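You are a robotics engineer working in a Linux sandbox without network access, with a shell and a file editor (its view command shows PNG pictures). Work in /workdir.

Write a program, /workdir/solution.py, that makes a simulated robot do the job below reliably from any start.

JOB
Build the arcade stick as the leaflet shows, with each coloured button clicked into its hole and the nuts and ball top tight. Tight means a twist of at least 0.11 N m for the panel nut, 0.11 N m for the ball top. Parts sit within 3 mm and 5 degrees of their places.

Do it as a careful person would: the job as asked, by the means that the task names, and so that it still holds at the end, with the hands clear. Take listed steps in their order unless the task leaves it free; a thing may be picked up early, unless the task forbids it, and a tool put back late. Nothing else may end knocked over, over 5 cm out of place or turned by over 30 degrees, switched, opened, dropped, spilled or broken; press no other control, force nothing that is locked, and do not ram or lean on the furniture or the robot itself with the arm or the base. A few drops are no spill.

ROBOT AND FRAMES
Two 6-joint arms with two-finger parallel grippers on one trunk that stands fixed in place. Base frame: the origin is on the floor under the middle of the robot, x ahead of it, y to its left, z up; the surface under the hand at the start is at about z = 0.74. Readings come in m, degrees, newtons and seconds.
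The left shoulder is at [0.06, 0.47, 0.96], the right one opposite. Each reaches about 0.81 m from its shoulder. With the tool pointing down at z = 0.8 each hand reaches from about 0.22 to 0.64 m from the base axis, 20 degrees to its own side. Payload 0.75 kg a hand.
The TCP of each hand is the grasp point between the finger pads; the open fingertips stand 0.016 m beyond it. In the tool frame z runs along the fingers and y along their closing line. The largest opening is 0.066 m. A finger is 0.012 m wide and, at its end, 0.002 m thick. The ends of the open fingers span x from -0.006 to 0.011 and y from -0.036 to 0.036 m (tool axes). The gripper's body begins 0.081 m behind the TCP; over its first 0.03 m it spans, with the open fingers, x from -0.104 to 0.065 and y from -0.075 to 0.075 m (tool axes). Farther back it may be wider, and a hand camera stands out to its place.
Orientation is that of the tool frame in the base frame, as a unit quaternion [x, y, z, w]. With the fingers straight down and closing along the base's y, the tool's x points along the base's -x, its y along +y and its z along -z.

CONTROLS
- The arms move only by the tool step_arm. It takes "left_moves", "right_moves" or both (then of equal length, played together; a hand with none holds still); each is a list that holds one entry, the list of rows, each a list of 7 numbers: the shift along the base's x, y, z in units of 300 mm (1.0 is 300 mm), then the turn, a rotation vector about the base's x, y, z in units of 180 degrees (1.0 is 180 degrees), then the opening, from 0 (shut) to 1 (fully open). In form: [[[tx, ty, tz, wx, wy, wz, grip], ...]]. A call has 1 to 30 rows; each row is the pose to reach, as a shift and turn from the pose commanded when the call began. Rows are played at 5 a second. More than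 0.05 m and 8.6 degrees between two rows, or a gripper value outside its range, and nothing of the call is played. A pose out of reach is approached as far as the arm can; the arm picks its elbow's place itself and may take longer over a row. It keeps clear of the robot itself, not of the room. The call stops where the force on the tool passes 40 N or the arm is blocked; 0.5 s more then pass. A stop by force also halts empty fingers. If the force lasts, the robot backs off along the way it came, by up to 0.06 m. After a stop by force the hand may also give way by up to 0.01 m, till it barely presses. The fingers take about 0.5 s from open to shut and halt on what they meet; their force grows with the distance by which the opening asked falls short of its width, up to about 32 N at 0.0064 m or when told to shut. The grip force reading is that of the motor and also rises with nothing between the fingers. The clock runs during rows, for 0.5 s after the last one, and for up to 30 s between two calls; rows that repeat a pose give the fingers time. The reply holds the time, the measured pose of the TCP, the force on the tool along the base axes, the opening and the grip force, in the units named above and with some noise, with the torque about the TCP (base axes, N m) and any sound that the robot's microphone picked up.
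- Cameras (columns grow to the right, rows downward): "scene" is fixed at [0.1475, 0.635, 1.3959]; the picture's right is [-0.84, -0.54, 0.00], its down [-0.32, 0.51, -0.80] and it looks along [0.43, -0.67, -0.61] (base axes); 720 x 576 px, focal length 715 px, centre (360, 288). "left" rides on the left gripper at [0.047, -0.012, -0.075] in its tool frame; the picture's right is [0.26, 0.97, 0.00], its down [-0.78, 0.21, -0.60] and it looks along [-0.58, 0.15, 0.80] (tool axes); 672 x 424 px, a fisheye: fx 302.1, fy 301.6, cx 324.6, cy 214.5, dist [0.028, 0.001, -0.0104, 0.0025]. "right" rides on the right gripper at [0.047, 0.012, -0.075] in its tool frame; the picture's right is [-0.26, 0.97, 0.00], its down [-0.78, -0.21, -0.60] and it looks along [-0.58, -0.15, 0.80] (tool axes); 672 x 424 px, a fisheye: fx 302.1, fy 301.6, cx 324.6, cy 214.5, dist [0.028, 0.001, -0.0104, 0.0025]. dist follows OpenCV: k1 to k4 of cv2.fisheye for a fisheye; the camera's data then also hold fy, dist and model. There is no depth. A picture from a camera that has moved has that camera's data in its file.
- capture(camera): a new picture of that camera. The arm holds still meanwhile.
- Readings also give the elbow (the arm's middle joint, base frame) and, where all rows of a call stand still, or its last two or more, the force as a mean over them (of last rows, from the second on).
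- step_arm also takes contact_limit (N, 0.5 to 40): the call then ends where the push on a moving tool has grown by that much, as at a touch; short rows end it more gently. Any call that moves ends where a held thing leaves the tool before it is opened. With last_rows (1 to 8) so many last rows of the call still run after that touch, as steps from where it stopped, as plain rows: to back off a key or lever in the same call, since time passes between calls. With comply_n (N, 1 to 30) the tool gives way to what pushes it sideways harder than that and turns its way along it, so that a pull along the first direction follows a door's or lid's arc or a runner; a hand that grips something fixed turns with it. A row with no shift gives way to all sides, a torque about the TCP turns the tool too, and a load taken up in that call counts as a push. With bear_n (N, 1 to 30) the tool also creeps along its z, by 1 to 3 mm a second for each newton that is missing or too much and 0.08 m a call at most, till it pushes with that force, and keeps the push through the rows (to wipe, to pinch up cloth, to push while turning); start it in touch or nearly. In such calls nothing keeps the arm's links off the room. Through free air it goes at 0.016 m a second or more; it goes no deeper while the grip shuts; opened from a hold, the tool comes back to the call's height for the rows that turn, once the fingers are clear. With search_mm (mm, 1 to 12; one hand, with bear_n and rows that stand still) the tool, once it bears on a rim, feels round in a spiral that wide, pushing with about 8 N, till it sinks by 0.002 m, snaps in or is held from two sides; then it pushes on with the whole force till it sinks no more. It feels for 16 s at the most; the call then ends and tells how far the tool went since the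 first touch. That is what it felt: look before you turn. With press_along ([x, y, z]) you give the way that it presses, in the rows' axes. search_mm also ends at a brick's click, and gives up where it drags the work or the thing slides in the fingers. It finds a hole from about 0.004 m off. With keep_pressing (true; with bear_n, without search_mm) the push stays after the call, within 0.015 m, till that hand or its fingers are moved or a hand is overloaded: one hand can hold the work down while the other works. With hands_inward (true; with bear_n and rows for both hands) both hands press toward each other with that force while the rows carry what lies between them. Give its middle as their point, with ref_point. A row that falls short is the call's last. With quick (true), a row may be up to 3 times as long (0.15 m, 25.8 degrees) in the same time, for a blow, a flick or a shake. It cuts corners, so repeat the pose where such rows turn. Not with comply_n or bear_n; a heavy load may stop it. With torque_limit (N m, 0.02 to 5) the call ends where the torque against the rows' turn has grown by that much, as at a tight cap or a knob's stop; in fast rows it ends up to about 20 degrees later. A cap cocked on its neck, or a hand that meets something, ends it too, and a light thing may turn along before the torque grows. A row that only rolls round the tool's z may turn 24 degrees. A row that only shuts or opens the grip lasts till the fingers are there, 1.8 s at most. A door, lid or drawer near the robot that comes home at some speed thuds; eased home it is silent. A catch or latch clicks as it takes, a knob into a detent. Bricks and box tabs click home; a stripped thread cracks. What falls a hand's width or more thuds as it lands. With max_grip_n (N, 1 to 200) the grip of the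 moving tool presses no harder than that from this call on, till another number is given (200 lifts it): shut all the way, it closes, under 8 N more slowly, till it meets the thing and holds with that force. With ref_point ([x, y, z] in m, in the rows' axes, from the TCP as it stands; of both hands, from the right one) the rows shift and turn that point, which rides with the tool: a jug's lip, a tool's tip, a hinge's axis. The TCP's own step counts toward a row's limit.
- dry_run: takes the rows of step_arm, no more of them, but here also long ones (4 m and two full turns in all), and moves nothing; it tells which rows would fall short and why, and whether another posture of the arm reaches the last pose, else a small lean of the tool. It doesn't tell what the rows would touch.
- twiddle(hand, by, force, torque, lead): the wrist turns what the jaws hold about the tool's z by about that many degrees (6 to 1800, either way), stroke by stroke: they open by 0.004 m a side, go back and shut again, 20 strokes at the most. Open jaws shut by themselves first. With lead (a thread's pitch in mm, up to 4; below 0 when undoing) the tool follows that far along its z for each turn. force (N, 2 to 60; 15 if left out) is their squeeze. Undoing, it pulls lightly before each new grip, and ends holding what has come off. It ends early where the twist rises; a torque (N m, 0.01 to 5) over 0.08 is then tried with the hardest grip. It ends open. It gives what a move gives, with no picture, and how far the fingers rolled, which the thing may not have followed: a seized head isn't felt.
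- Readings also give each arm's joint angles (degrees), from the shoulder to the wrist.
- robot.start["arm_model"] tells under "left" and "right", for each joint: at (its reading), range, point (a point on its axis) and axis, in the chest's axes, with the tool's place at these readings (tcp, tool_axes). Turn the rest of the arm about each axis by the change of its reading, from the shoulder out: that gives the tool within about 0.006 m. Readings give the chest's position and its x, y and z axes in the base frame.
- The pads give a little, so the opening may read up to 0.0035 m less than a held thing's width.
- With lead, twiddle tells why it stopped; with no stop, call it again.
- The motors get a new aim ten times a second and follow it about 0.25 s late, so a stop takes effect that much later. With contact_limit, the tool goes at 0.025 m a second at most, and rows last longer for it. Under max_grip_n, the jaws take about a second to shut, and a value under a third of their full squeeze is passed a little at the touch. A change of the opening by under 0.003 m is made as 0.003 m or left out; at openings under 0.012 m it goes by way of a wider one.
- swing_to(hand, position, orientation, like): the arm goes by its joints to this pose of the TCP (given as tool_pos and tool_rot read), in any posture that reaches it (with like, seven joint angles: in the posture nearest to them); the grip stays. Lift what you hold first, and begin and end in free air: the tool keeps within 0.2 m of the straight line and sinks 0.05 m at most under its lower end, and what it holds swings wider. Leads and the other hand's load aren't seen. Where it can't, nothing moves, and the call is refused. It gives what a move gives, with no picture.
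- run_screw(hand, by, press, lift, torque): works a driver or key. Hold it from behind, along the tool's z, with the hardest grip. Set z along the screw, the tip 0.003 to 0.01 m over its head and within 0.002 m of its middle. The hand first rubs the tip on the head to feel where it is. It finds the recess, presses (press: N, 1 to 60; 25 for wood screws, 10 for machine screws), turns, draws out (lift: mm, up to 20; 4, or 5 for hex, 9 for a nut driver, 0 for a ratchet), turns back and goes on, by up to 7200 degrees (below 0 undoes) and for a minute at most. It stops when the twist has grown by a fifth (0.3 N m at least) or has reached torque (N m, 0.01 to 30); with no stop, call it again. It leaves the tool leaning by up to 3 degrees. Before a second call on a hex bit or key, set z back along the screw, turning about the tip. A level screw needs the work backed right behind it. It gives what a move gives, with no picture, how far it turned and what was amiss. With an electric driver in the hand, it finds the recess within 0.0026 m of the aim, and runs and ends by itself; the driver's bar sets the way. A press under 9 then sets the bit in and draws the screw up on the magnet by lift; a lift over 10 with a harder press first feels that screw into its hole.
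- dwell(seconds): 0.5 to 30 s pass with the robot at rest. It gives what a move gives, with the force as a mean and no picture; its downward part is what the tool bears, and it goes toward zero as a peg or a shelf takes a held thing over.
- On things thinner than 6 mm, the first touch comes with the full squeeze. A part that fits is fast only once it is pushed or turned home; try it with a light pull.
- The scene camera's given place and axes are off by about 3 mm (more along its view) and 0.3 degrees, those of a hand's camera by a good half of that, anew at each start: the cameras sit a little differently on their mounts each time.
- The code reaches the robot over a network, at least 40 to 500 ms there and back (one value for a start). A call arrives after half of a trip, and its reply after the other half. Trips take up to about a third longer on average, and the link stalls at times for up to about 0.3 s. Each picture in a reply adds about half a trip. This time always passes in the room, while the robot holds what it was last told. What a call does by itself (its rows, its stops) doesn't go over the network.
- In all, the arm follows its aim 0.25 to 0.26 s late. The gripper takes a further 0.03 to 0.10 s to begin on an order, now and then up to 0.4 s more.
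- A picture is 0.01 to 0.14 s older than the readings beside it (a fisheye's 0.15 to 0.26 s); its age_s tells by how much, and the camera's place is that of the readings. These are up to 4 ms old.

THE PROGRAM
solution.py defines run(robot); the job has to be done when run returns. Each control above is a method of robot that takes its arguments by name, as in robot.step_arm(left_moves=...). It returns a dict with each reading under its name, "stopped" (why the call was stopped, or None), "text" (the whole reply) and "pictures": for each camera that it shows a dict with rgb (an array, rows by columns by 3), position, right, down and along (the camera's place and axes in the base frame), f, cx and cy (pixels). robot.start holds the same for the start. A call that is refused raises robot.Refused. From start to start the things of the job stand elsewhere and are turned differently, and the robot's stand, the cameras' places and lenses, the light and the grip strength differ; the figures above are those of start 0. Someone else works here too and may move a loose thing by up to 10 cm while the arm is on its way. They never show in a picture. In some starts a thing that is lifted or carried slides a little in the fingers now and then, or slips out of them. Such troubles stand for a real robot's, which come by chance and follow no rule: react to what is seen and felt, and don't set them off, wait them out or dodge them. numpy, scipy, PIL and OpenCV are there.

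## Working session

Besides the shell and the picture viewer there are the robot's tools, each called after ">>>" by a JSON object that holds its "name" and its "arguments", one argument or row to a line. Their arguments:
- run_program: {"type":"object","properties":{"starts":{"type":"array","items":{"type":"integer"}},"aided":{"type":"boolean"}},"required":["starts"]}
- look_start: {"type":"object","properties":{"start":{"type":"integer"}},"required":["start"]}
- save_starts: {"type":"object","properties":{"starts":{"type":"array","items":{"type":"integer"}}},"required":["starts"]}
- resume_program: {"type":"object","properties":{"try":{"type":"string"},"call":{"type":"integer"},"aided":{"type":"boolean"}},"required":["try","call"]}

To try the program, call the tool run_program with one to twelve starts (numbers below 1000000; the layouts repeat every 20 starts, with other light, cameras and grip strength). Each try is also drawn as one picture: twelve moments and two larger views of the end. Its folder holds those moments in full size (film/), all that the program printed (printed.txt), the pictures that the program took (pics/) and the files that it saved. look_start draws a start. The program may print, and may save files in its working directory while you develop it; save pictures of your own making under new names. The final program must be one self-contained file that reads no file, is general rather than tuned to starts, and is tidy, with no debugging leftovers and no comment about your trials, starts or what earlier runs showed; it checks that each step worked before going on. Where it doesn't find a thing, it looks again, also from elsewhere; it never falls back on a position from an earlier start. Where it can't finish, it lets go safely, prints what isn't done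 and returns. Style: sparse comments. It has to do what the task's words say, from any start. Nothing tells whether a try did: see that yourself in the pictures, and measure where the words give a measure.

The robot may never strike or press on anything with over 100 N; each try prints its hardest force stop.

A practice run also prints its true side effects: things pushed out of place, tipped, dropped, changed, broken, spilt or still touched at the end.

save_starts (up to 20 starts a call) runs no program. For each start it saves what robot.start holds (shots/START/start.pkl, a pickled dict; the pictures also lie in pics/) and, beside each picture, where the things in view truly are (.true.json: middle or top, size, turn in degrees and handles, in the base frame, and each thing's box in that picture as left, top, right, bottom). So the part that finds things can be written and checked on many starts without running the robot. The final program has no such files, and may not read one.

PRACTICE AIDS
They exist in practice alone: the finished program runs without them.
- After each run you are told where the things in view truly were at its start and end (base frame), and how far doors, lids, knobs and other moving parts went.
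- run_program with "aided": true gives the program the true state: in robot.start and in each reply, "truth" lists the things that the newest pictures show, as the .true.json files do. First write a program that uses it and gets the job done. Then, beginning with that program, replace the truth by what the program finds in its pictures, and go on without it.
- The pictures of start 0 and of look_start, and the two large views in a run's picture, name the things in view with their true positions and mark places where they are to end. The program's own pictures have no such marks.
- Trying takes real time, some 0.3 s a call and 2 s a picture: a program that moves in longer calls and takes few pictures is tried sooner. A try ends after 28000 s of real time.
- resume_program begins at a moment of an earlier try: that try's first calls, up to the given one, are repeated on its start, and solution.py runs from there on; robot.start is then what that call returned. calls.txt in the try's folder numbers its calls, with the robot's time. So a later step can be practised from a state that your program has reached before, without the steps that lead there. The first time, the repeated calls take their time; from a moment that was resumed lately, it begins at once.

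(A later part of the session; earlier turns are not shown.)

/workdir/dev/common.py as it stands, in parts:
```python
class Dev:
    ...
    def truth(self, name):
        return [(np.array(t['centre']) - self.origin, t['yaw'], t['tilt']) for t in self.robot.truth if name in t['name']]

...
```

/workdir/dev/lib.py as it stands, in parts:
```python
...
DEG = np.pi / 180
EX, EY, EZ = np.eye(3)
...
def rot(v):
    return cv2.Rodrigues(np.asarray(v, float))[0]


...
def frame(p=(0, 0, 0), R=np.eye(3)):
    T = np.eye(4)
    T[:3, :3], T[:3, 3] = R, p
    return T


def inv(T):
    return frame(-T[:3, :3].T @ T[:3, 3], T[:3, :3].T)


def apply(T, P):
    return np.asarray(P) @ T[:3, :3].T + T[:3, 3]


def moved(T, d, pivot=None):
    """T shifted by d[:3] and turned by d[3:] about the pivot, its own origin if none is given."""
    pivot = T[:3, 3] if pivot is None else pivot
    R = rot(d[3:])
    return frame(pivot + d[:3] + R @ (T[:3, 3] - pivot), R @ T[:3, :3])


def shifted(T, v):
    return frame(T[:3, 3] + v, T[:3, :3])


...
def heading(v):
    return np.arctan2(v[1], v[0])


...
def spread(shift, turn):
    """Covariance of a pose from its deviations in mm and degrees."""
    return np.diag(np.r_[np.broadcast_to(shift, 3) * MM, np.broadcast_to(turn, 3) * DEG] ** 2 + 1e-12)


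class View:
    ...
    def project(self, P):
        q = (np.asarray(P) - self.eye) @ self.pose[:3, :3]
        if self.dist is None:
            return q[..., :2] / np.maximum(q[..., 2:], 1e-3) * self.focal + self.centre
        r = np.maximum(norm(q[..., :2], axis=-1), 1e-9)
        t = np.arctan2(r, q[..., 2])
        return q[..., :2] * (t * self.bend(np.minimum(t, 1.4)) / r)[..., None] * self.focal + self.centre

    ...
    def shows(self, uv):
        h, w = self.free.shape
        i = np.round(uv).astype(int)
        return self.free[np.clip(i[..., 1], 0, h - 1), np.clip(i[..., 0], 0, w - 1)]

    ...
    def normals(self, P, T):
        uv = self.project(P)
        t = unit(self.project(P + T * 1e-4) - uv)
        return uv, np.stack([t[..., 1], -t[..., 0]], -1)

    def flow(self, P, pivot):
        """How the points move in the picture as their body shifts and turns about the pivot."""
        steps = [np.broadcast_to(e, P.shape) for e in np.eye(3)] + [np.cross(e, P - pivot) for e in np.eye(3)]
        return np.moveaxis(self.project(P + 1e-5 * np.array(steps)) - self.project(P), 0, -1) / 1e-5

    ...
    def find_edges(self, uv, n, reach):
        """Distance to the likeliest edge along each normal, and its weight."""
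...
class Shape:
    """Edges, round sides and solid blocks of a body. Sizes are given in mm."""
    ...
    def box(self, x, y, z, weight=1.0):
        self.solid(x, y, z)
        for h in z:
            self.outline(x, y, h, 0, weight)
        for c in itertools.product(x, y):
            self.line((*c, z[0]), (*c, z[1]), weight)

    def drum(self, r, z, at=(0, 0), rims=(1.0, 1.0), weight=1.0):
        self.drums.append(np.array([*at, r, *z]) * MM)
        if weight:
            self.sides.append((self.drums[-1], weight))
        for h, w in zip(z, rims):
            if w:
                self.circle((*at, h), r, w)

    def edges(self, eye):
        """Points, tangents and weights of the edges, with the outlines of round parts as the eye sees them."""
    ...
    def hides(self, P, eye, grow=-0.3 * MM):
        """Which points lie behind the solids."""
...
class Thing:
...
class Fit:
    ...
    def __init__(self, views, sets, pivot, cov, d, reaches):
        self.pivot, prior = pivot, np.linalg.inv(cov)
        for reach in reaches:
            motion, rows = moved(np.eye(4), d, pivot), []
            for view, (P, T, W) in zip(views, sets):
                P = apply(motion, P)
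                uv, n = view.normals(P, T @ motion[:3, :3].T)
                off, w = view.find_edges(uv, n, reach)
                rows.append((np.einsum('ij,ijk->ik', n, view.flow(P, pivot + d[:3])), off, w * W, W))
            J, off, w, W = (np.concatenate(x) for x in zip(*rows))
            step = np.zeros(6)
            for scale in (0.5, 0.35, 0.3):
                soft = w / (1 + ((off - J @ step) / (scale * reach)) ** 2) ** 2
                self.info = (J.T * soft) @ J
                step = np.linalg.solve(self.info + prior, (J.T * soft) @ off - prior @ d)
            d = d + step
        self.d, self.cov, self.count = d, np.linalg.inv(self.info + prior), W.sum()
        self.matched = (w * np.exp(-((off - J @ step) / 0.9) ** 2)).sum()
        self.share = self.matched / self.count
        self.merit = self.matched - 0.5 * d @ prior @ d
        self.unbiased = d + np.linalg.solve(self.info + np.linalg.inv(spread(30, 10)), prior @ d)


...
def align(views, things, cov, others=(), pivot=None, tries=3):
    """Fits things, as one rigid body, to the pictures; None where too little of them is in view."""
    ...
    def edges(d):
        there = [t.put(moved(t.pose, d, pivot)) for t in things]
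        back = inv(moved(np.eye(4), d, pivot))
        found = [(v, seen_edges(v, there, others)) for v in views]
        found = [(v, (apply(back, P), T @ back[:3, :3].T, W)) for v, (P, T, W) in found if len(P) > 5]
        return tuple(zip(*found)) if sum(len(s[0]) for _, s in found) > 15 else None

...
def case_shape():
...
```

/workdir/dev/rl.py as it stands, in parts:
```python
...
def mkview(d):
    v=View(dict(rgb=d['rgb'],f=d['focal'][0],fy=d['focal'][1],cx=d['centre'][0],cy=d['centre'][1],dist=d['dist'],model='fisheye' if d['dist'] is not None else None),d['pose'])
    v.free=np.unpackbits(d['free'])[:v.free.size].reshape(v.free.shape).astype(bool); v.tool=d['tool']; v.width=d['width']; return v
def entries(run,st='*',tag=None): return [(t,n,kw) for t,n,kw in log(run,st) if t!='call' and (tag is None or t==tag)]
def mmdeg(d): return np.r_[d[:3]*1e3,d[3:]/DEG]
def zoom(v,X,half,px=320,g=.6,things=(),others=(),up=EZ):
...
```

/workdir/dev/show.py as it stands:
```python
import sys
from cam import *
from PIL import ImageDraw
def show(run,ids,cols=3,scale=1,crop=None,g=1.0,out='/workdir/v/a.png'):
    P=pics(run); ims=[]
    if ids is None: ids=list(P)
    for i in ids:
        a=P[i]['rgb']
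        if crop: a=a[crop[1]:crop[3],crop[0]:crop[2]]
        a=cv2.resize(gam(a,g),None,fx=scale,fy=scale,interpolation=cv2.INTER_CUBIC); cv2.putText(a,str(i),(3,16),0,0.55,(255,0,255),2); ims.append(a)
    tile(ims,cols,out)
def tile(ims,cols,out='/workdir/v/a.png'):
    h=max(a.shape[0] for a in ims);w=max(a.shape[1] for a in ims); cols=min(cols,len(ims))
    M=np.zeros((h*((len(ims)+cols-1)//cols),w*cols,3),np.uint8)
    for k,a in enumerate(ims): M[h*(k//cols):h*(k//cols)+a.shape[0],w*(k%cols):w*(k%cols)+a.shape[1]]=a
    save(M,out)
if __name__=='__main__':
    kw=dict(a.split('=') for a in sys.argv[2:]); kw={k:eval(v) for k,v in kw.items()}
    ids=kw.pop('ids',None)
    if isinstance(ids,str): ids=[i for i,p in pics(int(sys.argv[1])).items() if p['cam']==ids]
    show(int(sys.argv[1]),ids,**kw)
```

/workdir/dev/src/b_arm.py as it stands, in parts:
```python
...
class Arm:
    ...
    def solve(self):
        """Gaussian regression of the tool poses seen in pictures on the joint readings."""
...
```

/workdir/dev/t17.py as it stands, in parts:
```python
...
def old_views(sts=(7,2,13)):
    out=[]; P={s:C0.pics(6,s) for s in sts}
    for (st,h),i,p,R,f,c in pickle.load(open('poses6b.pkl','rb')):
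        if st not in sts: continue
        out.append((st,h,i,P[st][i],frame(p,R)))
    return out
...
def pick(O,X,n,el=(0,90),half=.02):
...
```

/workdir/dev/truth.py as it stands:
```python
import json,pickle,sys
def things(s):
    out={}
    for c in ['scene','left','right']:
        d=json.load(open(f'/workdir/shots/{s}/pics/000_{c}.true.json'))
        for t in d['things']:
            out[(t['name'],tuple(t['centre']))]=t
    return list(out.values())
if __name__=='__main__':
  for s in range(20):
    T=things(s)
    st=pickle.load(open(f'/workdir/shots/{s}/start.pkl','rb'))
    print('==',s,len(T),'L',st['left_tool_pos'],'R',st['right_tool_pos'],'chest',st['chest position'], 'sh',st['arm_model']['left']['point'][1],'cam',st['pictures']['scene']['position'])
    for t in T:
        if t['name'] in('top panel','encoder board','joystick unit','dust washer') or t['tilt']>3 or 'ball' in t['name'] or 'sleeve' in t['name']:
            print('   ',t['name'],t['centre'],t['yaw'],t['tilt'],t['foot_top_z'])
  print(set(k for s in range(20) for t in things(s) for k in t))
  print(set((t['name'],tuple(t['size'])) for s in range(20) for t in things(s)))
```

View /workdir/v/a.png

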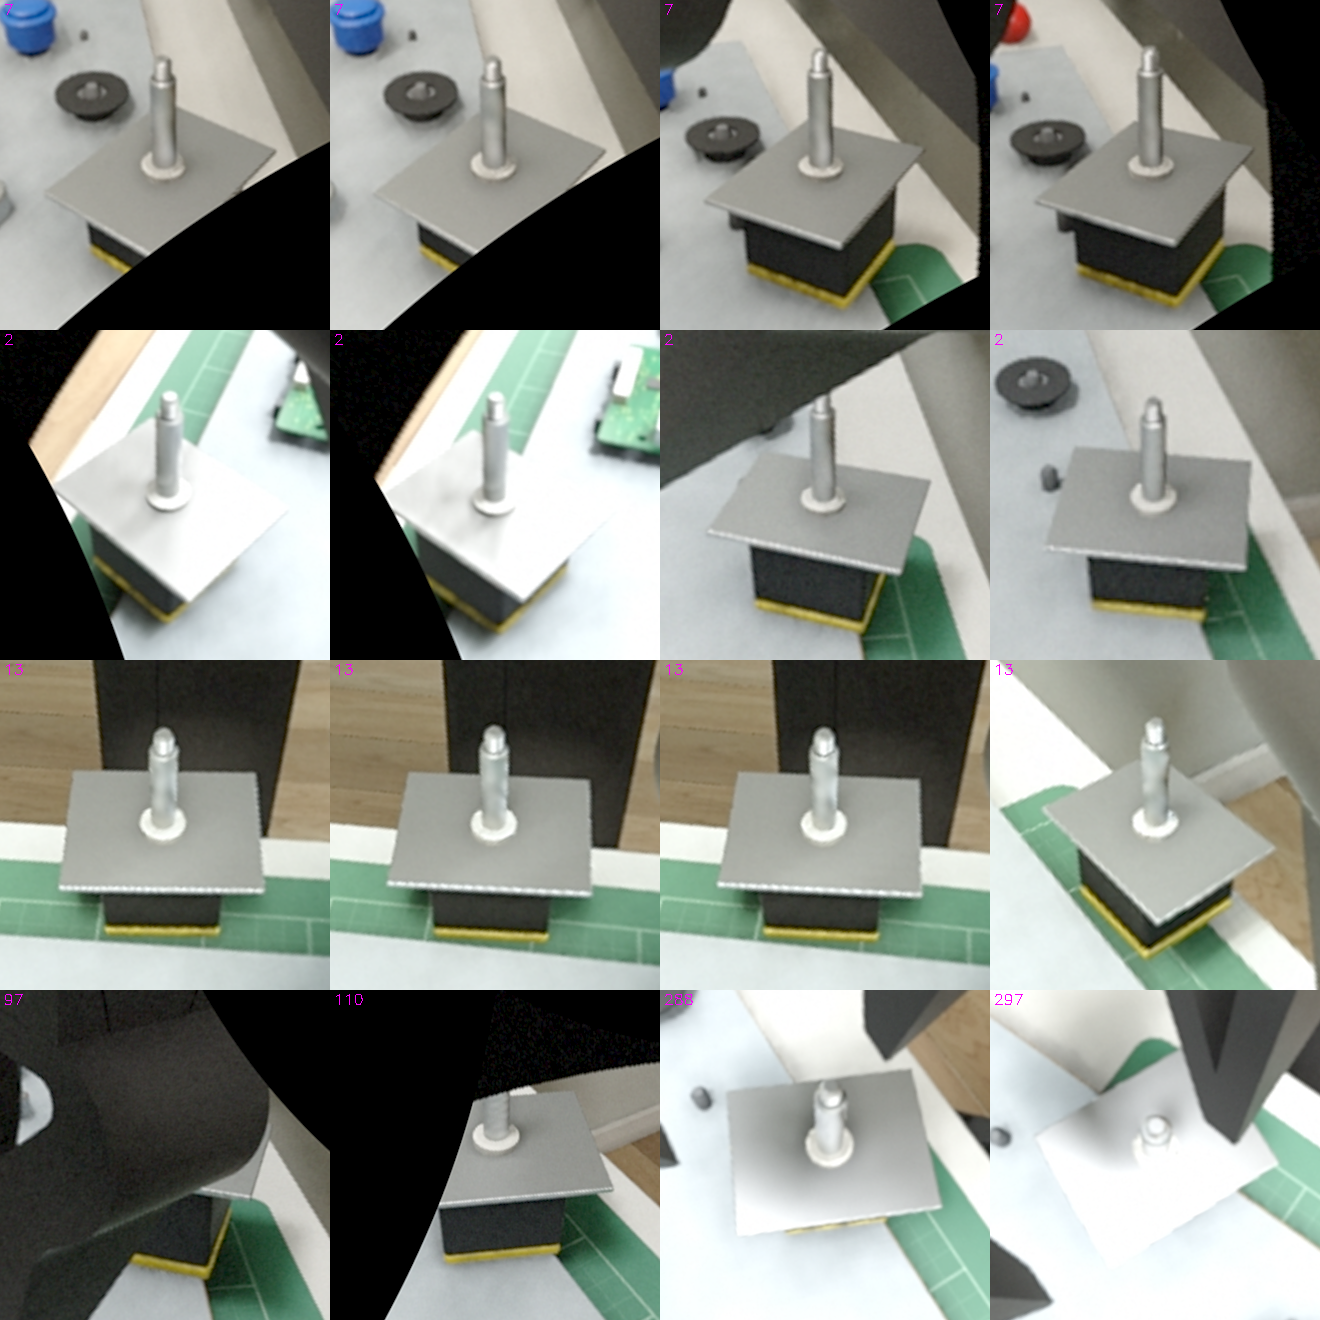

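```bash
cd /workdir/dev; cat > pfit.py <<'E'
from t17 import *
import truth
ORG={7:[.45,-.01,0],2:[.5,-.01,0],13:[.55,-.01,0]}
KIT=[Thing('c',case_shape(),frame())]
def pfit(make,par,inst,keys=None,reaches=(4,3,3,2,2,1.5),free=(1,1,0,0,0,1),others=KIT,sd=1.0):
    """inst: list of [pose, views]"""
    keys=keys or list(par); nk=len(keys); p0=dict(par); shift={}
    for reach in reaches:
        S=[make(par)]+[make({**par,k:par[k]+1e-3}) for k in keys]
        N=nk+6*len(inst); H=np.diag(np.r_[[1/sd**2]*nk,np.tile(np.where(free,1e3,1e12),len(inst))]); b=np.r_[[(p0[k]-par[k])/sd**2 for k in keys],np.zeros(N-nk)]; t=np.zeros(3); back=[]
        for i,(T,views) in enumerate(inst):
            for v in views:
                eye=apply(inv(T),v.eye); P,Tg,W=S[0].edges(eye); Pw=apply(T,P)
                ok=v.shows(v.project(Pw))&~S[0].hides(P,eye)
                for o in others: ok&=~o.shape.hides(Pw,v.eye,1e-3)
                if ok.sum()<10: continue
                uv,n=v.normals(Pw[ok],Tg[ok]@T[:3,:3].T); off,w=v.find_edges(uv,n,reach); w=w*W[ok]/(1+(off/(.4*reach))**2)**2
                Jp=np.einsum('ij,ijk->ik',n,v.flow(Pw[ok],T[:3,3])); K=np.zeros((ok.sum(),N)); K[:,nk+6*i:nk+6*i+6]=Jp
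                for k in range(nk):
                    Q=S[k+1].edges(eye)[0]
                    if len(Q)==len(P): K[:,k]=(Jp[:,:3]*((Q-P)[ok]@T[:3,:3].T)).sum(1)/1e-3
                Jc=-Jp[:,:3]; s0=shift.setdefault(id(v),np.zeros(3)); A=np.linalg.inv((Jc.T*w)@Jc+np.eye(3)/.0005**2); B=(Jc.T*w)@K; a=(Jc.T*w)@off-s0/.0005**2
                H+=(K.T*w)@K-B.T@A@B; b+=(K.T*w)@off-B.T@A@a; back.append((v,A,B,a)); t+=[(w*off**2).sum(),w.sum(),W[ok].sum()]
        d=np.linalg.solve(H,b); par={**par,**{k:par[k]+x for k,x in zip(keys,d)}}
        for i in range(len(inst)): inst[i][0]=moved(inst[i][0],d[nk+6*i:nk+6*i+6])
        for v,A,B,a in back: s=A@(a-B@d); v.pose=shifted(v.pose,s); shift[id(v)]+=s
    C=np.sqrt(np.diag(np.linalg.inv(H)))
    print('rms %.2f share %.2f'%(np.sqrt(t[0]/t[1]),t[1]/t[2]),' '.join(f'{k}={par[k]:.2f}({c:.2f})' for k,c in zip(keys,C)))
    return par
def instances(name,n,h,el=(0,90),extra=True,upright=True,most=99):
    out=[]
    for st in(7,2,13):
        O=old_views([st])
        for t in [t for t in truth.things(st) if name in t['name'] and t['tilt']<2][:most]:
            X=np.array(t['centre'])-ORG[st]; out.append([frame(X-[0,0,h/2e3],rot(EZ*t['yaw']*DEG)),pick(O,X,n,el,.01)]); out[-1][0][2,3]=round(out[-1][0][2,3],3)
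    return out
def prealign(shape,inst,cov):
    for it in inst:
        f=align(it[1],[Thing('x',shape,it[0])],cov,KIT)
        if f: it[0]=moved(it[0],f.d); print(mmdeg(f.d),round(f.share,2),end=' | ')
    print()
E
cat > t18.py <<'E'
from pfit import *
def joy(p):
    s=Shape(2.5)
    s.box((-p['px'],p['px']),(-p['py'],p['py']),(p['pz']-p['pt'],p['pz']))
    s.box((-p['b'],p['b']),(-p['b'],p['b']),(p['yh'],p['pz']-p['pt']))
    s.box((-p['y'],p['y']),(-p['y'],p['y']),(0,p['yh']))
    s.drum(p['cr'],(p['pz'],p['cz']),rims=(.5,1)); s.drum(p['sr'],(p['cz'],p['sz']),rims=(0,.5)); s.drum(p['tr'],(p['sz'],p['tz']),rims=(0,.5))
    return s
par=dict(px=27,py=35,pz=37,pt=1.6,b=21.5,y=22,yh=3,cr=7.5,cz=40,sr=4.5,sz=79,tr=3,tz=88)
inst=instances('joy',12,88); print([t['size'] for t in truth.things(7) if 'joy' in t['name']],[i[0][:3,3] for i in inst])
inst[1][1]+=[mkview(kw['view']) for t,n,kw in entries(9) if n in(240,251,261,275,288,297,110)]
prealign(joy(par),inst,spread((3,3,0),(0,0,3)))
par=pfit(joy,par,inst,reaches=(6,5,4,3,3,2,2,1.5),sd=2)
print([np.r_[i[0][:3,3]*1e3,heading(i[0][:3,0])/DEG] for i in inst])
tile([zoom(v,T[:3,3]+[0,0,.04],.06,330,things=[Thing('j',joy(par),T)]) for T,V in inst for v in V[:12:3]],4)
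E
python3 t18.py
```

```text
[[0.054, 0.07, 0.088]] [array([-0.19, -0.07,  0.75]), array([-0.19, -0.04,  0.75]), array([-0.24,  0.01,  0.74])]
[ 0.52 -4.23  0.   -0.    0.   -0.74] 0.36 | [-0.19 -0.5  -0.   -0.    0.    0.44] 0.32 | [-0.52 -0.05  0.    0.   -0.    0.12] 0.32 | 
rms 0.31 share 0.41 px=27.45(0.03) py=35.49(0.03) pz=39.19(0.14) pt=0.07(0.06) b=21.22(0.06) y=20.36(0.10) yh=3.44(0.21) cr=8.17(0.04) cz=43.04(0.16) sr=4.48(0.03) sz=79.41(0.23) tr=2.71(0.06) tz=87.27(0.22)
[array([-190.29,  -69.62,  750.  ,  -45.08]), array([-194.18,  -40.18,  750.  ,   67.2 ]), array([-235.06,    4.62,  740.  ,    3.5 ])]
```

View /workdir/v/a.png

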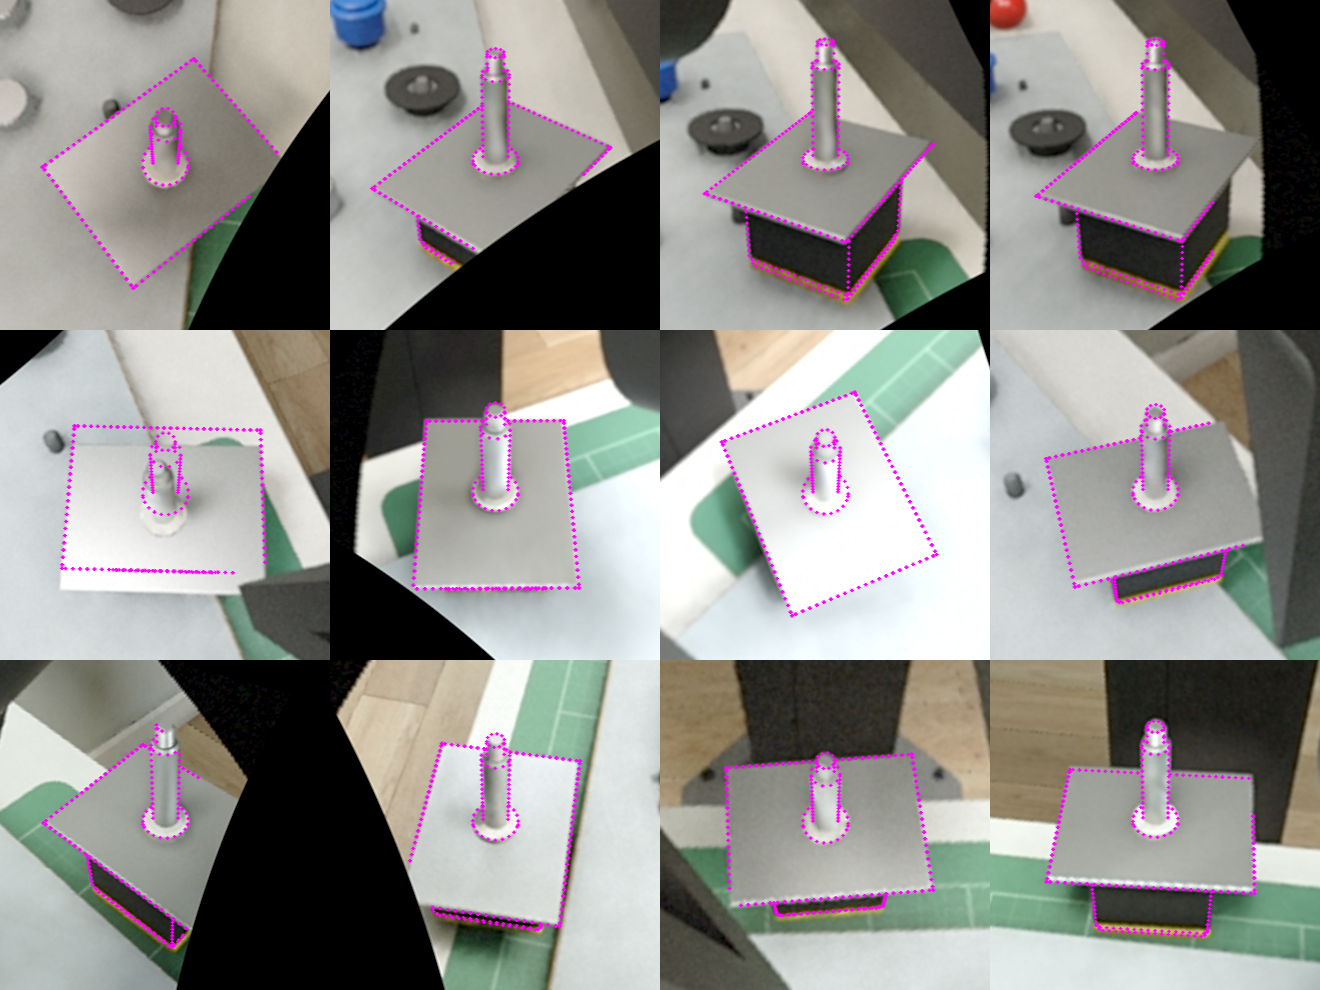

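```bash
cd /workdir/dev; ls -la . src; cat mk.sh; wc -l src/*.py harness.py common.py rl.py pfit.py
```

```text
.:
total 720
drwxr-xr-x 3 agent agent   4096 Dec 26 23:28 .
drwxr-xr-x 9 agent agent   4096 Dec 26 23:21 ..
-rw-r--r-- 1 agent agent 380890 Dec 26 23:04 D6.pkl
-rw-r--r-- 1 agent agent   1316 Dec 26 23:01 ba.py
-rw-r--r-- 1 agent agent   3013 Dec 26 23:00 cam.py
-rw-r--r-- 1 agent agent   3099 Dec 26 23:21 common.py
-rw-r--r-- 1 agent agent    872 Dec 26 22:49 e1.py
-rw-r--r-- 1 agent agent    602 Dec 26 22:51 e2.py
-rw-r--r-- 1 agent agent   1583 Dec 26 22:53 e3.py
-rw-r--r-- 1 agent agent   1648 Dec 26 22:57 e4.py
-rw-r--r-- 1 agent agent   2892 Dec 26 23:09 e5.py
-rw-r--r-- 1 agent agent   1678 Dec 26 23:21 e6.py
-rw-r--r-- 1 agent agent   3161 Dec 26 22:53 explib.py
-rw-r--r-- 1 agent agent   1137 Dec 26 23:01 g.pkl
-rw-r--r-- 1 agent agent   1107 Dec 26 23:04 g2.pkl
-rw-r--r-- 1 agent agent   1087 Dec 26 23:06 g3_1.0.pkl
-rw-r--r-- 1 agent agent   1087 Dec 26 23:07 g3_2.0.pkl
-rw-r--r-- 1 agent agent   1087 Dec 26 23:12 g4.pkl
-rw-r--r-- 1 agent agent   1387 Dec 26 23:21 harness.py
-rw-r--r-- 1 agent agent   1183 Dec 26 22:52 kin.py
-rw-r--r-- 1 agent agent  31947 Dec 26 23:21 lib.py
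-rwxr-xr-x 1 agent agent    152 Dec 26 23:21 mk.sh
-rw-r--r-- 1 agent agent    805 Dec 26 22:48 mont.py
-rw-r--r-- 1 agent agent   2650 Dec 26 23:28 pfit.py
-rw-r--r-- 1 agent agent    783 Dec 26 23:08 plt.py
-rw-r--r-- 1 agent agent  53164 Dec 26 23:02 poses6.pkl
-rw-r--r-- 1 agent agent  64658 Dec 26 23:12 poses6b.pkl
-rw-r--r-- 1 agent agent   2167 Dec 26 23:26 rl.py
-rw-r--r-- 1 agent agent   1038 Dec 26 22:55 show.py
drwxr-xr-x 2 agent agent   4096 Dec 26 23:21 src
-rw-r--r-- 1 agent agent    942 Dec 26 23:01 t1.py
-rw-r--r-- 1 agent agent   1138 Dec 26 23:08 t10.py
-rw-r--r-- 1 agent agent   4391 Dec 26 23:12 t11.py
-rw-r--r-- 1 agent agent   2537 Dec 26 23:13 t12.py
-rw-r--r-- 1 agent agent   1852 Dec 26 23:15 t13.py
-rw-r--r-- 1 agent agent    927 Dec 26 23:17 t14.py
-rw-r--r-- 1 agent agent   2009 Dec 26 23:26 t15.py
-rw-r--r-- 1 agent agent    756 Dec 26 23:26 t16.py
-rw-r--r-- 1 agent agent   1342 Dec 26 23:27 t17.py
-rw-r--r-- 1 agent agent    996 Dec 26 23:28 t18.py
-rw-r--r-- 1 agent agent    855 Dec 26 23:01 t2.py
-rw-r--r-- 1 agent agent    724 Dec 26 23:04 t3.py
-rw-r--r-- 1 agent agent   1103 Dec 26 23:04 t4.py
-rw-r--r-- 1 agent agent   2321 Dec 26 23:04 t5.py
-rw-r--r-- 1 agent agent   1961 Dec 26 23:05 t6.py
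-rw-r--r-- 1 agent agent   2908 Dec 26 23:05 t7.py
-rw-r--r-- 1 agent agent    716 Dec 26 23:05 t8.py
-rw-r--r-- 1 agent agent   2129 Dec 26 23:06 t9.py
-rw-r--r-- 1 agent agent   9507 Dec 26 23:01 trk.py
-rw-r--r-- 1 agent agent    974 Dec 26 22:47 truth.py
-rw-r--r-- 1 agent agent   1170 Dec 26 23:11 zoom.py

src:
total 48
drwxr-xr-x 2 agent agent  4096 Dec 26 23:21 .
drwxr-xr-x 3 agent agent  4096 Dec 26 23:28 ..
-rw-r--r-- 1 agent agent 16458 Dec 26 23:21 a_geom.py
-rw-r--r-- 1 agent agent 13035 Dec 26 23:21 b_arm.py
-rw-r--r-- 1 agent agent  2454 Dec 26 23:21 c_kit.py
#!/bin/bash
cd /workdir/dev; cat src/[a-x]_*.py > lib.py; cat lib.py harness.py "$@" > /workdir/solution.py; python3 -m py_compile /workdir/solution.py
  387 src/a_geom.py
  262 src/b_arm.py
   57 src/c_kit.py
   26 harness.py
   59 common.py
   34 rl.py
   41 pfit.py
  866 total
```

```bash
cd /workdir/dev; cat src/a_geom.py
```

```text
"""Builds the arcade stick. Places are in the kit frame: the base's axes, with x and y from the case's middle."""
import copy
import itertools

import cv2
import numpy as np
from scipy import ndimage
from scipy.spatial.transform import Rotation

MM = 1e-3
DEG = np.pi / 180
EX, EY, EZ = np.eye(3)
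norm = np.linalg.norm


class Trouble(Exception):
    """A step did not work out."""


def rot(v):
    return cv2.Rodrigues(np.asarray(v, float))[0]


def rotvec(R):
    return Rotation.from_matrix(R).as_rotvec()


def unit(v):
    return v / np.maximum(norm(v, axis=-1, keepdims=True), 1e-12)


def frame(p=(0, 0, 0), R=np.eye(3)):
    T = np.eye(4)
    T[:3, :3], T[:3, 3] = R, p
    return T


def inv(T):
    return frame(-T[:3, :3].T @ T[:3, 3], T[:3, :3].T)


def apply(T, P):
    return np.asarray(P) @ T[:3, :3].T + T[:3, 3]


def moved(T, d, pivot=None):
    """T shifted by d[:3] and turned by d[3:] about the pivot, its own origin if none is given."""
    pivot = T[:3, 3] if pivot is None else pivot
    R = rot(d[3:])
    return frame(pivot + d[:3] + R @ (T[:3, 3] - pivot), R @ T[:3, :3])


def shifted(T, v):
    return frame(T[:3, 3] + v, T[:3, :3])


def gap(A, B):
    return np.r_[A[:3, 3] - B[:3, 3], rotvec(A[:3, :3] @ B[:3, :3].T)]


def angle(a, b):
    return np.arccos(np.clip(unit(a) @ unit(b), -1, 1))


def wrap(a, period=2 * np.pi):
    return (a + period / 2) % period - period / 2


def heading(v):
    return np.arctan2(v[1], v[0])


def level(a):
    return np.array([np.cos(a), np.sin(a), 0.0])


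def spread(shift, turn):
    """Covariance of a pose from its deviations in mm and degrees."""
    return np.diag(np.r_[np.broadcast_to(shift, 3) * MM, np.broadcast_to(turn, 3) * DEG] ** 2 + 1e-12)


class View:
    """A picture with its lens and its camera's pose."""

    def __init__(self, picture, pose):
        self.rgb, self.pose = picture['rgb'], pose
        self.focal = np.array([picture['f'], picture.get('fy', picture['f'])])
        self.centre = np.array([picture['cx'], picture['cy']])
        self.dist = picture['dist'] if picture.get('model') == 'fisheye' else None
        self.smooth = cv2.GaussianBlur(self.rgb.astype(np.float32) / 255, (0, 0), 0.8) ** 0.8
        self.gx = cv2.Sobel(self.smooth, cv2.CV_32F, 1, 0, scale=1 / 8)
        self.gy = cv2.Sobel(self.smooth, cv2.CV_32F, 0, 1, scale=1 / 8)
        self.free = np.zeros(self.rgb.shape[:2], bool)
        self.free[3:-3, 3:-3] = True
        if self.dist is not None:
            v, u = np.indices(self.free.shape)
            self.free &= np.hypot(u - self.centre[0], v - self.centre[1]) < 325
        self.maps = {}

    @property
    def eye(self):
        return self.pose[:3, 3]

    def bend(self, t):
        return np.polyval(list(self.dist[::-1]) + [1], t * t)

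    def project(self, P):
        q = (np.asarray(P) - self.eye) @ self.pose[:3, :3]
        if self.dist is None:
            return q[..., :2] / np.maximum(q[..., 2:], 1e-3) * self.focal + self.centre
        r = np.maximum(norm(q[..., :2], axis=-1), 1e-9)
        t = np.arctan2(r, q[..., 2])
        return q[..., :2] * (t * self.bend(np.minimum(t, 1.4)) / r)[..., None] * self.focal + self.centre

    def ray(self, uv):
        m = (np.asarray(uv, float) - self.centre) / self.focal
        if self.dist is None:
            return unit(np.concatenate([m, np.ones_like(m[..., :1])], -1)) @ self.pose[:3, :3].T
        t = bent = norm(m, axis=-1, keepdims=True)
        for _ in range(5):
            t = bent / self.bend(t)
        return np.concatenate([unit(m) * np.sin(t), np.cos(t)], -1) @ self.pose[:3, :3].T

    def hit(self, uv, z):
        d = self.ray(uv)
        return self.eye + d * ((z - self.eye[2]) / d[..., 2:])

    def shows(self, uv):
        h, w = self.free.shape
        i = np.round(uv).astype(int)
        return self.free[np.clip(i[..., 1], 0, h - 1), np.clip(i[..., 0], 0, w - 1)]

    @staticmethod
    def sample(image, uv):
        grid = uv.reshape(-1, uv.shape[-2], 2).astype(np.float32)
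        return cv2.remap(image, grid, None, cv2.INTER_LINEAR).reshape(uv.shape[:-1] + image.shape[2:])

    def normals(self, P, T):
        uv = self.project(P)
        t = unit(self.project(P + T * 1e-4) - uv)
        return uv, np.stack([t[..., 1], -t[..., 0]], -1)

    def flow(self, P, pivot):
        """How the points move in the picture as their body shifts and turns about the pivot."""
        steps = [np.broadcast_to(e, P.shape) for e in np.eye(3)] + [np.cross(e, P - pivot) for e in np.eye(3)]
        return np.moveaxis(self.project(P + 1e-5 * np.array(steps)) - self.project(P), 0, -1) / 1e-5

    def edge_score(self, uv, n, blur):
        """How well edges with these normals show at these pixels."""
        if blur not in self.maps:
            xx, yy, xy = (self.gx ** 2).sum(2), (self.gy ** 2).sum(2), (self.gx * self.gy).sum(2)
            size, way = np.sqrt(xx + yy), np.arctan2(2 * xy, xx - yy)
            size = np.clip((size - 0.008) / 0.045, 0, 1) * self.free
            maps = np.array([cv2.GaussianBlur(size * np.maximum(np.cos(way - np.float32(k * np.pi / 4)), 0) ** 4, (0, 0), blur)
                             for k in range(8)])
            self.maps[blur] = maps - 0.7 * maps.mean(0)
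        h, w = self.free.shape
        i = (uv + 0.5).astype(np.int32)
        way = np.round(np.arctan2(n[..., 1], n[..., 0]) / (np.pi / 8)).astype(int) % 8
        return self.maps[blur][way, np.clip(i[..., 1], 0, h - 1), np.clip(i[..., 0], 0, w - 1)]

    def find_edges(self, uv, n, reach):
        """Distance to the likeliest edge along each normal, and its weight."""
        o = np.arange(-reach - 0.5, reach + 0.51, 0.5)
        line = uv[:, None] + o[:, None] * n[:, None]
        gx, gy = self.sample(self.gx, line), self.sample(self.gy, line)
        nx, ny = n[:, 0, None, None], n[:, 1, None, None]
        across, along = norm(gx * nx + gy * ny, axis=2), norm(gx * ny - gy * nx, axis=2)
        mid = across[:, 1:-1]
        peak = (mid >= across[:, :-2]) & (mid > across[:, 2:]) & (mid > 1.5 * along[:, 1:-1]) & (mid > 0.01)
        score = peak * np.sqrt(np.minimum(mid, 0.12)) * np.exp(-0.5 * (o[1:-1] / (0.6 * reach)) ** 2)
        k, i = score.argmax(1) + 1, np.arange(len(uv))
        a, b, c = across[i, k - 1], across[i, k], across[i, k + 1]
        found = score.max(1) > 0
        return found * (o[k] + 0.25 * (a - c) / np.minimum(a - 2 * b + c, -1e-9)), found * np.minimum(b / 0.04, 1)


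class Shape:
    """Edges, round sides and solid blocks of a body. Sizes are given in mm."""

    def __init__(self, step=3.0):
        self.step = step
        self.P, self.T, self.W = np.zeros((0, 3)), np.zeros((0, 3)), np.zeros(0)
        self.boxes, self.drums, self.sides, self.balls = [], [], [], []

    def add(self, P, T, weight):
        self.P, self.T = np.vstack([self.P, P * MM]), np.vstack([self.T, np.broadcast_to(T, P.shape)])
        self.W = np.r_[self.W, np.full(len(P), weight)]

    def line(self, a, b, weight=1.0):
        a, b = np.array(a, float), np.array(b, float)
        n = max(2, int(norm(b - a) / self.step))
        self.add(a + (b - a) * ((np.arange(n) + 0.5) / n)[:, None], unit(b - a), weight)

    def loop(self, corners, z, weight=1.0):
        for a, b in zip(corners, corners[1:] + corners[:1]):
            self.line((*a, z), (*b, z), weight)

    def circle(self, centre, r, weight=1.0, start=0.0, span=2 * np.pi):
        n = max(int(1.6 * span), int(r * span / self.step))
        a = start + span * (np.arange(n) + 0.5) / n
        self.add(np.array(centre) + r * np.c_[np.cos(a), np.sin(a), 0 * a], np.c_[-np.sin(a), np.cos(a), 0 * a], weight)

    def outline(self, x, y, z, r=0.0, weight=1.0):
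        for k in range(2):
            self.line((x[k], y[0] + r, z), (x[k], y[1] - r, z), weight)
            self.line((x[0] + r, y[k], z), (x[1] - r, y[k], z), weight)
        if r > 2:
            for k, c in enumerate([(x[1] - r, y[1] - r), (x[0] + r, y[1] - r), (x[0] + r, y[0] + r), (x[1] - r, y[0] + r)]):
                self.circle((*c, z), r, weight, k * np.pi / 2, np.pi / 2)

    def solid(self, x, y, z):
        self.boxes.append(np.sort(np.array([x, y, z], float)).T * MM)

    def box(self, x, y, z, weight=1.0):
        self.solid(x, y, z)
        for h in z:
            self.outline(x, y, h, 0, weight)
        for c in itertools.product(x, y):
            self.line((*c, z[0]), (*c, z[1]), weight)

    def drum(self, r, z, at=(0, 0), rims=(1.0, 1.0), weight=1.0):
        self.drums.append(np.array([*at, r, *z]) * MM)
        if weight:
            self.sides.append((self.drums[-1], weight))
        for h, w in zip(z, rims):
            if w:
                self.circle((*at, h), r, w)

    def edges(self, eye):
        """Points, tangents and weights of the edges, with the outlines of round parts as the eye sees them."""
        P, T, W = [self.P], [self.T], [self.W]
        for (x, y, r, z0, z1), weight in self.sides:
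            d = eye[:2] - (x, y)
            if norm(d) > 1.2 * r:
                n = max(1, int((z1 - z0) / MM / self.step))
                for a in heading(d) + np.array([-1, 1]) * np.arccos(r / norm(d)):
                    P.append(r * level(a) + np.c_[np.full(n, x), np.full(n, y), z0 + (z1 - z0) * (np.arange(n) + 0.5) / n])
                    T.append(np.tile(EZ, (n, 1)))
                    W.append(np.full(n, weight))
        for centre, r in self.balls:
            d = eye - centre
            e1 = unit(np.cross(d, (0.3, 0.5, 0.1)))
            e2, a, k = np.cross(unit(d), e1), np.arange(60)[:, None] * np.pi / 30, r * r / (d @ d)
            P.append(centre + k * d + r * np.sqrt(1 - k) * (np.cos(a) * e1 + np.sin(a) * e2))
            T.append(np.cos(a) * e2 - np.sin(a) * e1)
            W.append(np.ones(60))
        return np.vstack(P), np.vstack(T), np.concatenate(W)

    def hides(self, P, eye, grow=-0.3 * MM):
        """Which points lie behind the solids."""
        d = (eye - P)[:, None] + 1e-12
        hidden = np.zeros(len(P), bool)
        if self.boxes:
            B = np.array(self.boxes)
            a, b = (B[:, 0] - grow - P[:, None]) / d, (B[:, 1] + grow - P[:, None]) / d
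            hidden |= (np.maximum(np.minimum(a, b).max(2), 0) < np.minimum(np.maximum(a, b).min(2), 1)).any(1)
        if self.drums:
            x, y, r, z0, z1 = np.array(self.drums).T
            px, py, dd = P[:, :1] - x, P[:, 1:2] - y, (d[..., :2] ** 2).sum(2)
            mid = -(px * d[..., 0] + py * d[..., 1]) / dd
            half = np.sqrt(np.maximum(mid ** 2 - (px ** 2 + py ** 2 - (r + grow) ** 2) / dd, 0))
            a, b = (z0 - grow - P[:, 2:]) / d[..., 2], (z1 + grow - P[:, 2:]) / d[..., 2]
            first = np.maximum(np.maximum(np.minimum(a, b), mid - half), 0)
            hidden |= (first < np.minimum(np.minimum(np.maximum(a, b), mid + half), 1)).any(1)
        for centre, r in self.balls:
            t = np.clip(((centre - P) * d[:, 0]).sum(1) / (d[:, 0] ** 2).sum(1), 0, 1)
            hidden |= norm(P + t[:, None] * d[:, 0] - centre, axis=1) < r + grow
        return hidden

    def distance(self, P):
        """Distance of each point from the solids, below zero inside."""
        best = np.full(len(P), 1.0)
        parts = []
        if self.boxes:
            B = np.array(self.boxes)
            parts.append(np.maximum(B[:, 0] - P[:, None], P[:, None] - B[:, 1]))
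        if self.drums:
            x, y, r, z0, z1 = np.array(self.drums).T
            parts.append(np.stack([np.hypot(P[:, :1] - x, P[:, 1:2] - y) - r, np.maximum(z0 - P[:, 2:], P[:, 2:] - z1)], -1))
        for out in parts:
            best = np.minimum(best, (norm(np.maximum(out, 0), axis=2) + np.minimum(out.max(2), 0)).min(1))
        for centre, r in self.balls:
            best = np.minimum(best, norm(P - centre, axis=1) - r)
        return best


class Thing:
    def __init__(self, kind, shape, pose, colour=None):
        self.kind, self.shape, self.pose, self.colour = kind, shape, pose, colour
        self.fitted = False

    @property
    def at(self):
        return self.pose[:3, 3]

    @property
    def axis(self):
        return self.pose[:3, 2]

    def put(self, pose):
        other = copy.copy(self)
        other.pose = pose
        return other


def seen_edges(view, things, others=()):
    """The edges of the things that neither they, the others nor the fingers hide."""
    parts = []
    for thing in things:
        P, T, W = thing.shape.edges(apply(inv(thing.pose), view.eye))
        parts.append((apply(thing.pose, P), T @ thing.pose[:3, :3].T, W))
    P, T, W = (np.concatenate(x) for x in zip(*parts))
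    keep = np.nonzero(view.shows(view.project(P)))[0]
    for group, grow in ((things, -0.3 * MM), (others, 0.7 * MM)):
        for thing in group:
            back = inv(thing.pose)
            keep = keep[~thing.shape.hides(apply(back, P[keep]), apply(back, view.eye), grow)]
    return P[keep], T[keep], W[keep]


class Fit:
    """The motion d about a pivot that lays model edges on those of the pictures."""

    def __init__(self, views, sets, pivot, cov, d, reaches):
        self.pivot, prior = pivot, np.linalg.inv(cov)
        for reach in reaches:
            motion, rows = moved(np.eye(4), d, pivot), []
            for view, (P, T, W) in zip(views, sets):
                P = apply(motion, P)
                uv, n = view.normals(P, T @ motion[:3, :3].T)
                off, w = view.find_edges(uv, n, reach)
                rows.append((np.einsum('ij,ijk->ik', n, view.flow(P, pivot + d[:3])), off, w * W, W))
            J, off, w, W = (np.concatenate(x) for x in zip(*rows))
            step = np.zeros(6)
            for scale in (0.5, 0.35, 0.3):
                soft = w / (1 + ((off - J @ step) / (scale * reach)) ** 2) ** 2
                self.info = (J.T * soft) @ J
                step = np.linalg.solve(self.info + prior, (J.T * soft) @ off - prior @ d)
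            d = d + step
        self.d, self.cov, self.count = d, np.linalg.inv(self.info + prior), W.sum()
        self.matched = (w * np.exp(-((off - J @ step) / 0.9) ** 2)).sum()
        self.share = self.matched / self.count
        self.merit = self.matched - 0.5 * d @ prior @ d
        self.unbiased = d + np.linalg.solve(self.info + np.linalg.inv(spread(30, 10)), prior @ d)


def guesses(views, sets, pivot, cov, count):
    """The likeliest motions on a grid over the directions in which the picture is most in doubt."""
    sizes, axes = np.linalg.eigh(cov)
    root = axes * np.sqrt(np.maximum(sizes, 0))
    thin = max(1, sum(len(s[0]) for s in sets) // 350)
    data = [(view, *view.normals(P[::thin], T[::thin]), view.flow(P[::thin], pivot), W[::thin])
            for view, (P, T, W) in zip(views, sets)]
    A = np.vstack([np.einsum('ij,ijk->ik', n, flow) for _, _, n, flow, _ in data]) @ root
    _, pixels, ways = np.linalg.svd(A / np.sqrt(len(A)), full_matrices=False)
    for step in (1.5, 2.5, 4.0, 6.0):
        halves = (2.7 * pixels[:4] / step + 0.5).astype(int)
        if np.prod(2 * halves + 1) < 9000:
            break
    grid = np.stack(np.meshgrid(*[np.arange(-h, h + 1) for h in halves], indexing='ij'), -1) * step / pixels[:4]
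    D = grid @ ways[:4] @ root.T
    score = sum(view.edge_score(uv + (D @ flow.reshape(-1, 6).T).reshape(D.shape[:-1] + (-1, 2)), n, max(1.5, 0.8 * step)) @ W
                for view, uv, n, flow, W in data)
    score = score * np.exp(-0.015 * (grid ** 2).sum(-1))
    peak = score == ndimage.maximum_filter(score, 3)
    return D[peak][np.argsort(-score[peak])[:count]], step


def align(views, things, cov, others=(), pivot=None, tries=3):
    """Fits things, as one rigid body, to the pictures; None where too little of them is in view."""
    pivot = things[0].at if pivot is None else pivot

    def edges(d):
        there = [t.put(moved(t.pose, d, pivot)) for t in things]
        back = inv(moved(np.eye(4), d, pivot))
        found = [(v, seen_edges(v, there, others)) for v in views]
        found = [(v, (apply(back, P), T @ back[:3, :3].T, W)) for v, (P, T, W) in found if len(P) > 5]
        return tuple(zip(*found)) if sum(len(s[0]) for _, s in found) > 15 else None

    data = edges(np.zeros(6))
    if data is None:
        return None
    starts, step = guesses(*data, pivot, cov, tries)
    best = max((Fit(*data, pivot, cov, d, (2 * step + 1, step + 2, 3, 2)) for d in starts), key=lambda f: f.merit)
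    data = edges(best.d)
    return data and Fit(*data, pivot, cov, best.d, (3, 2, 2))
```

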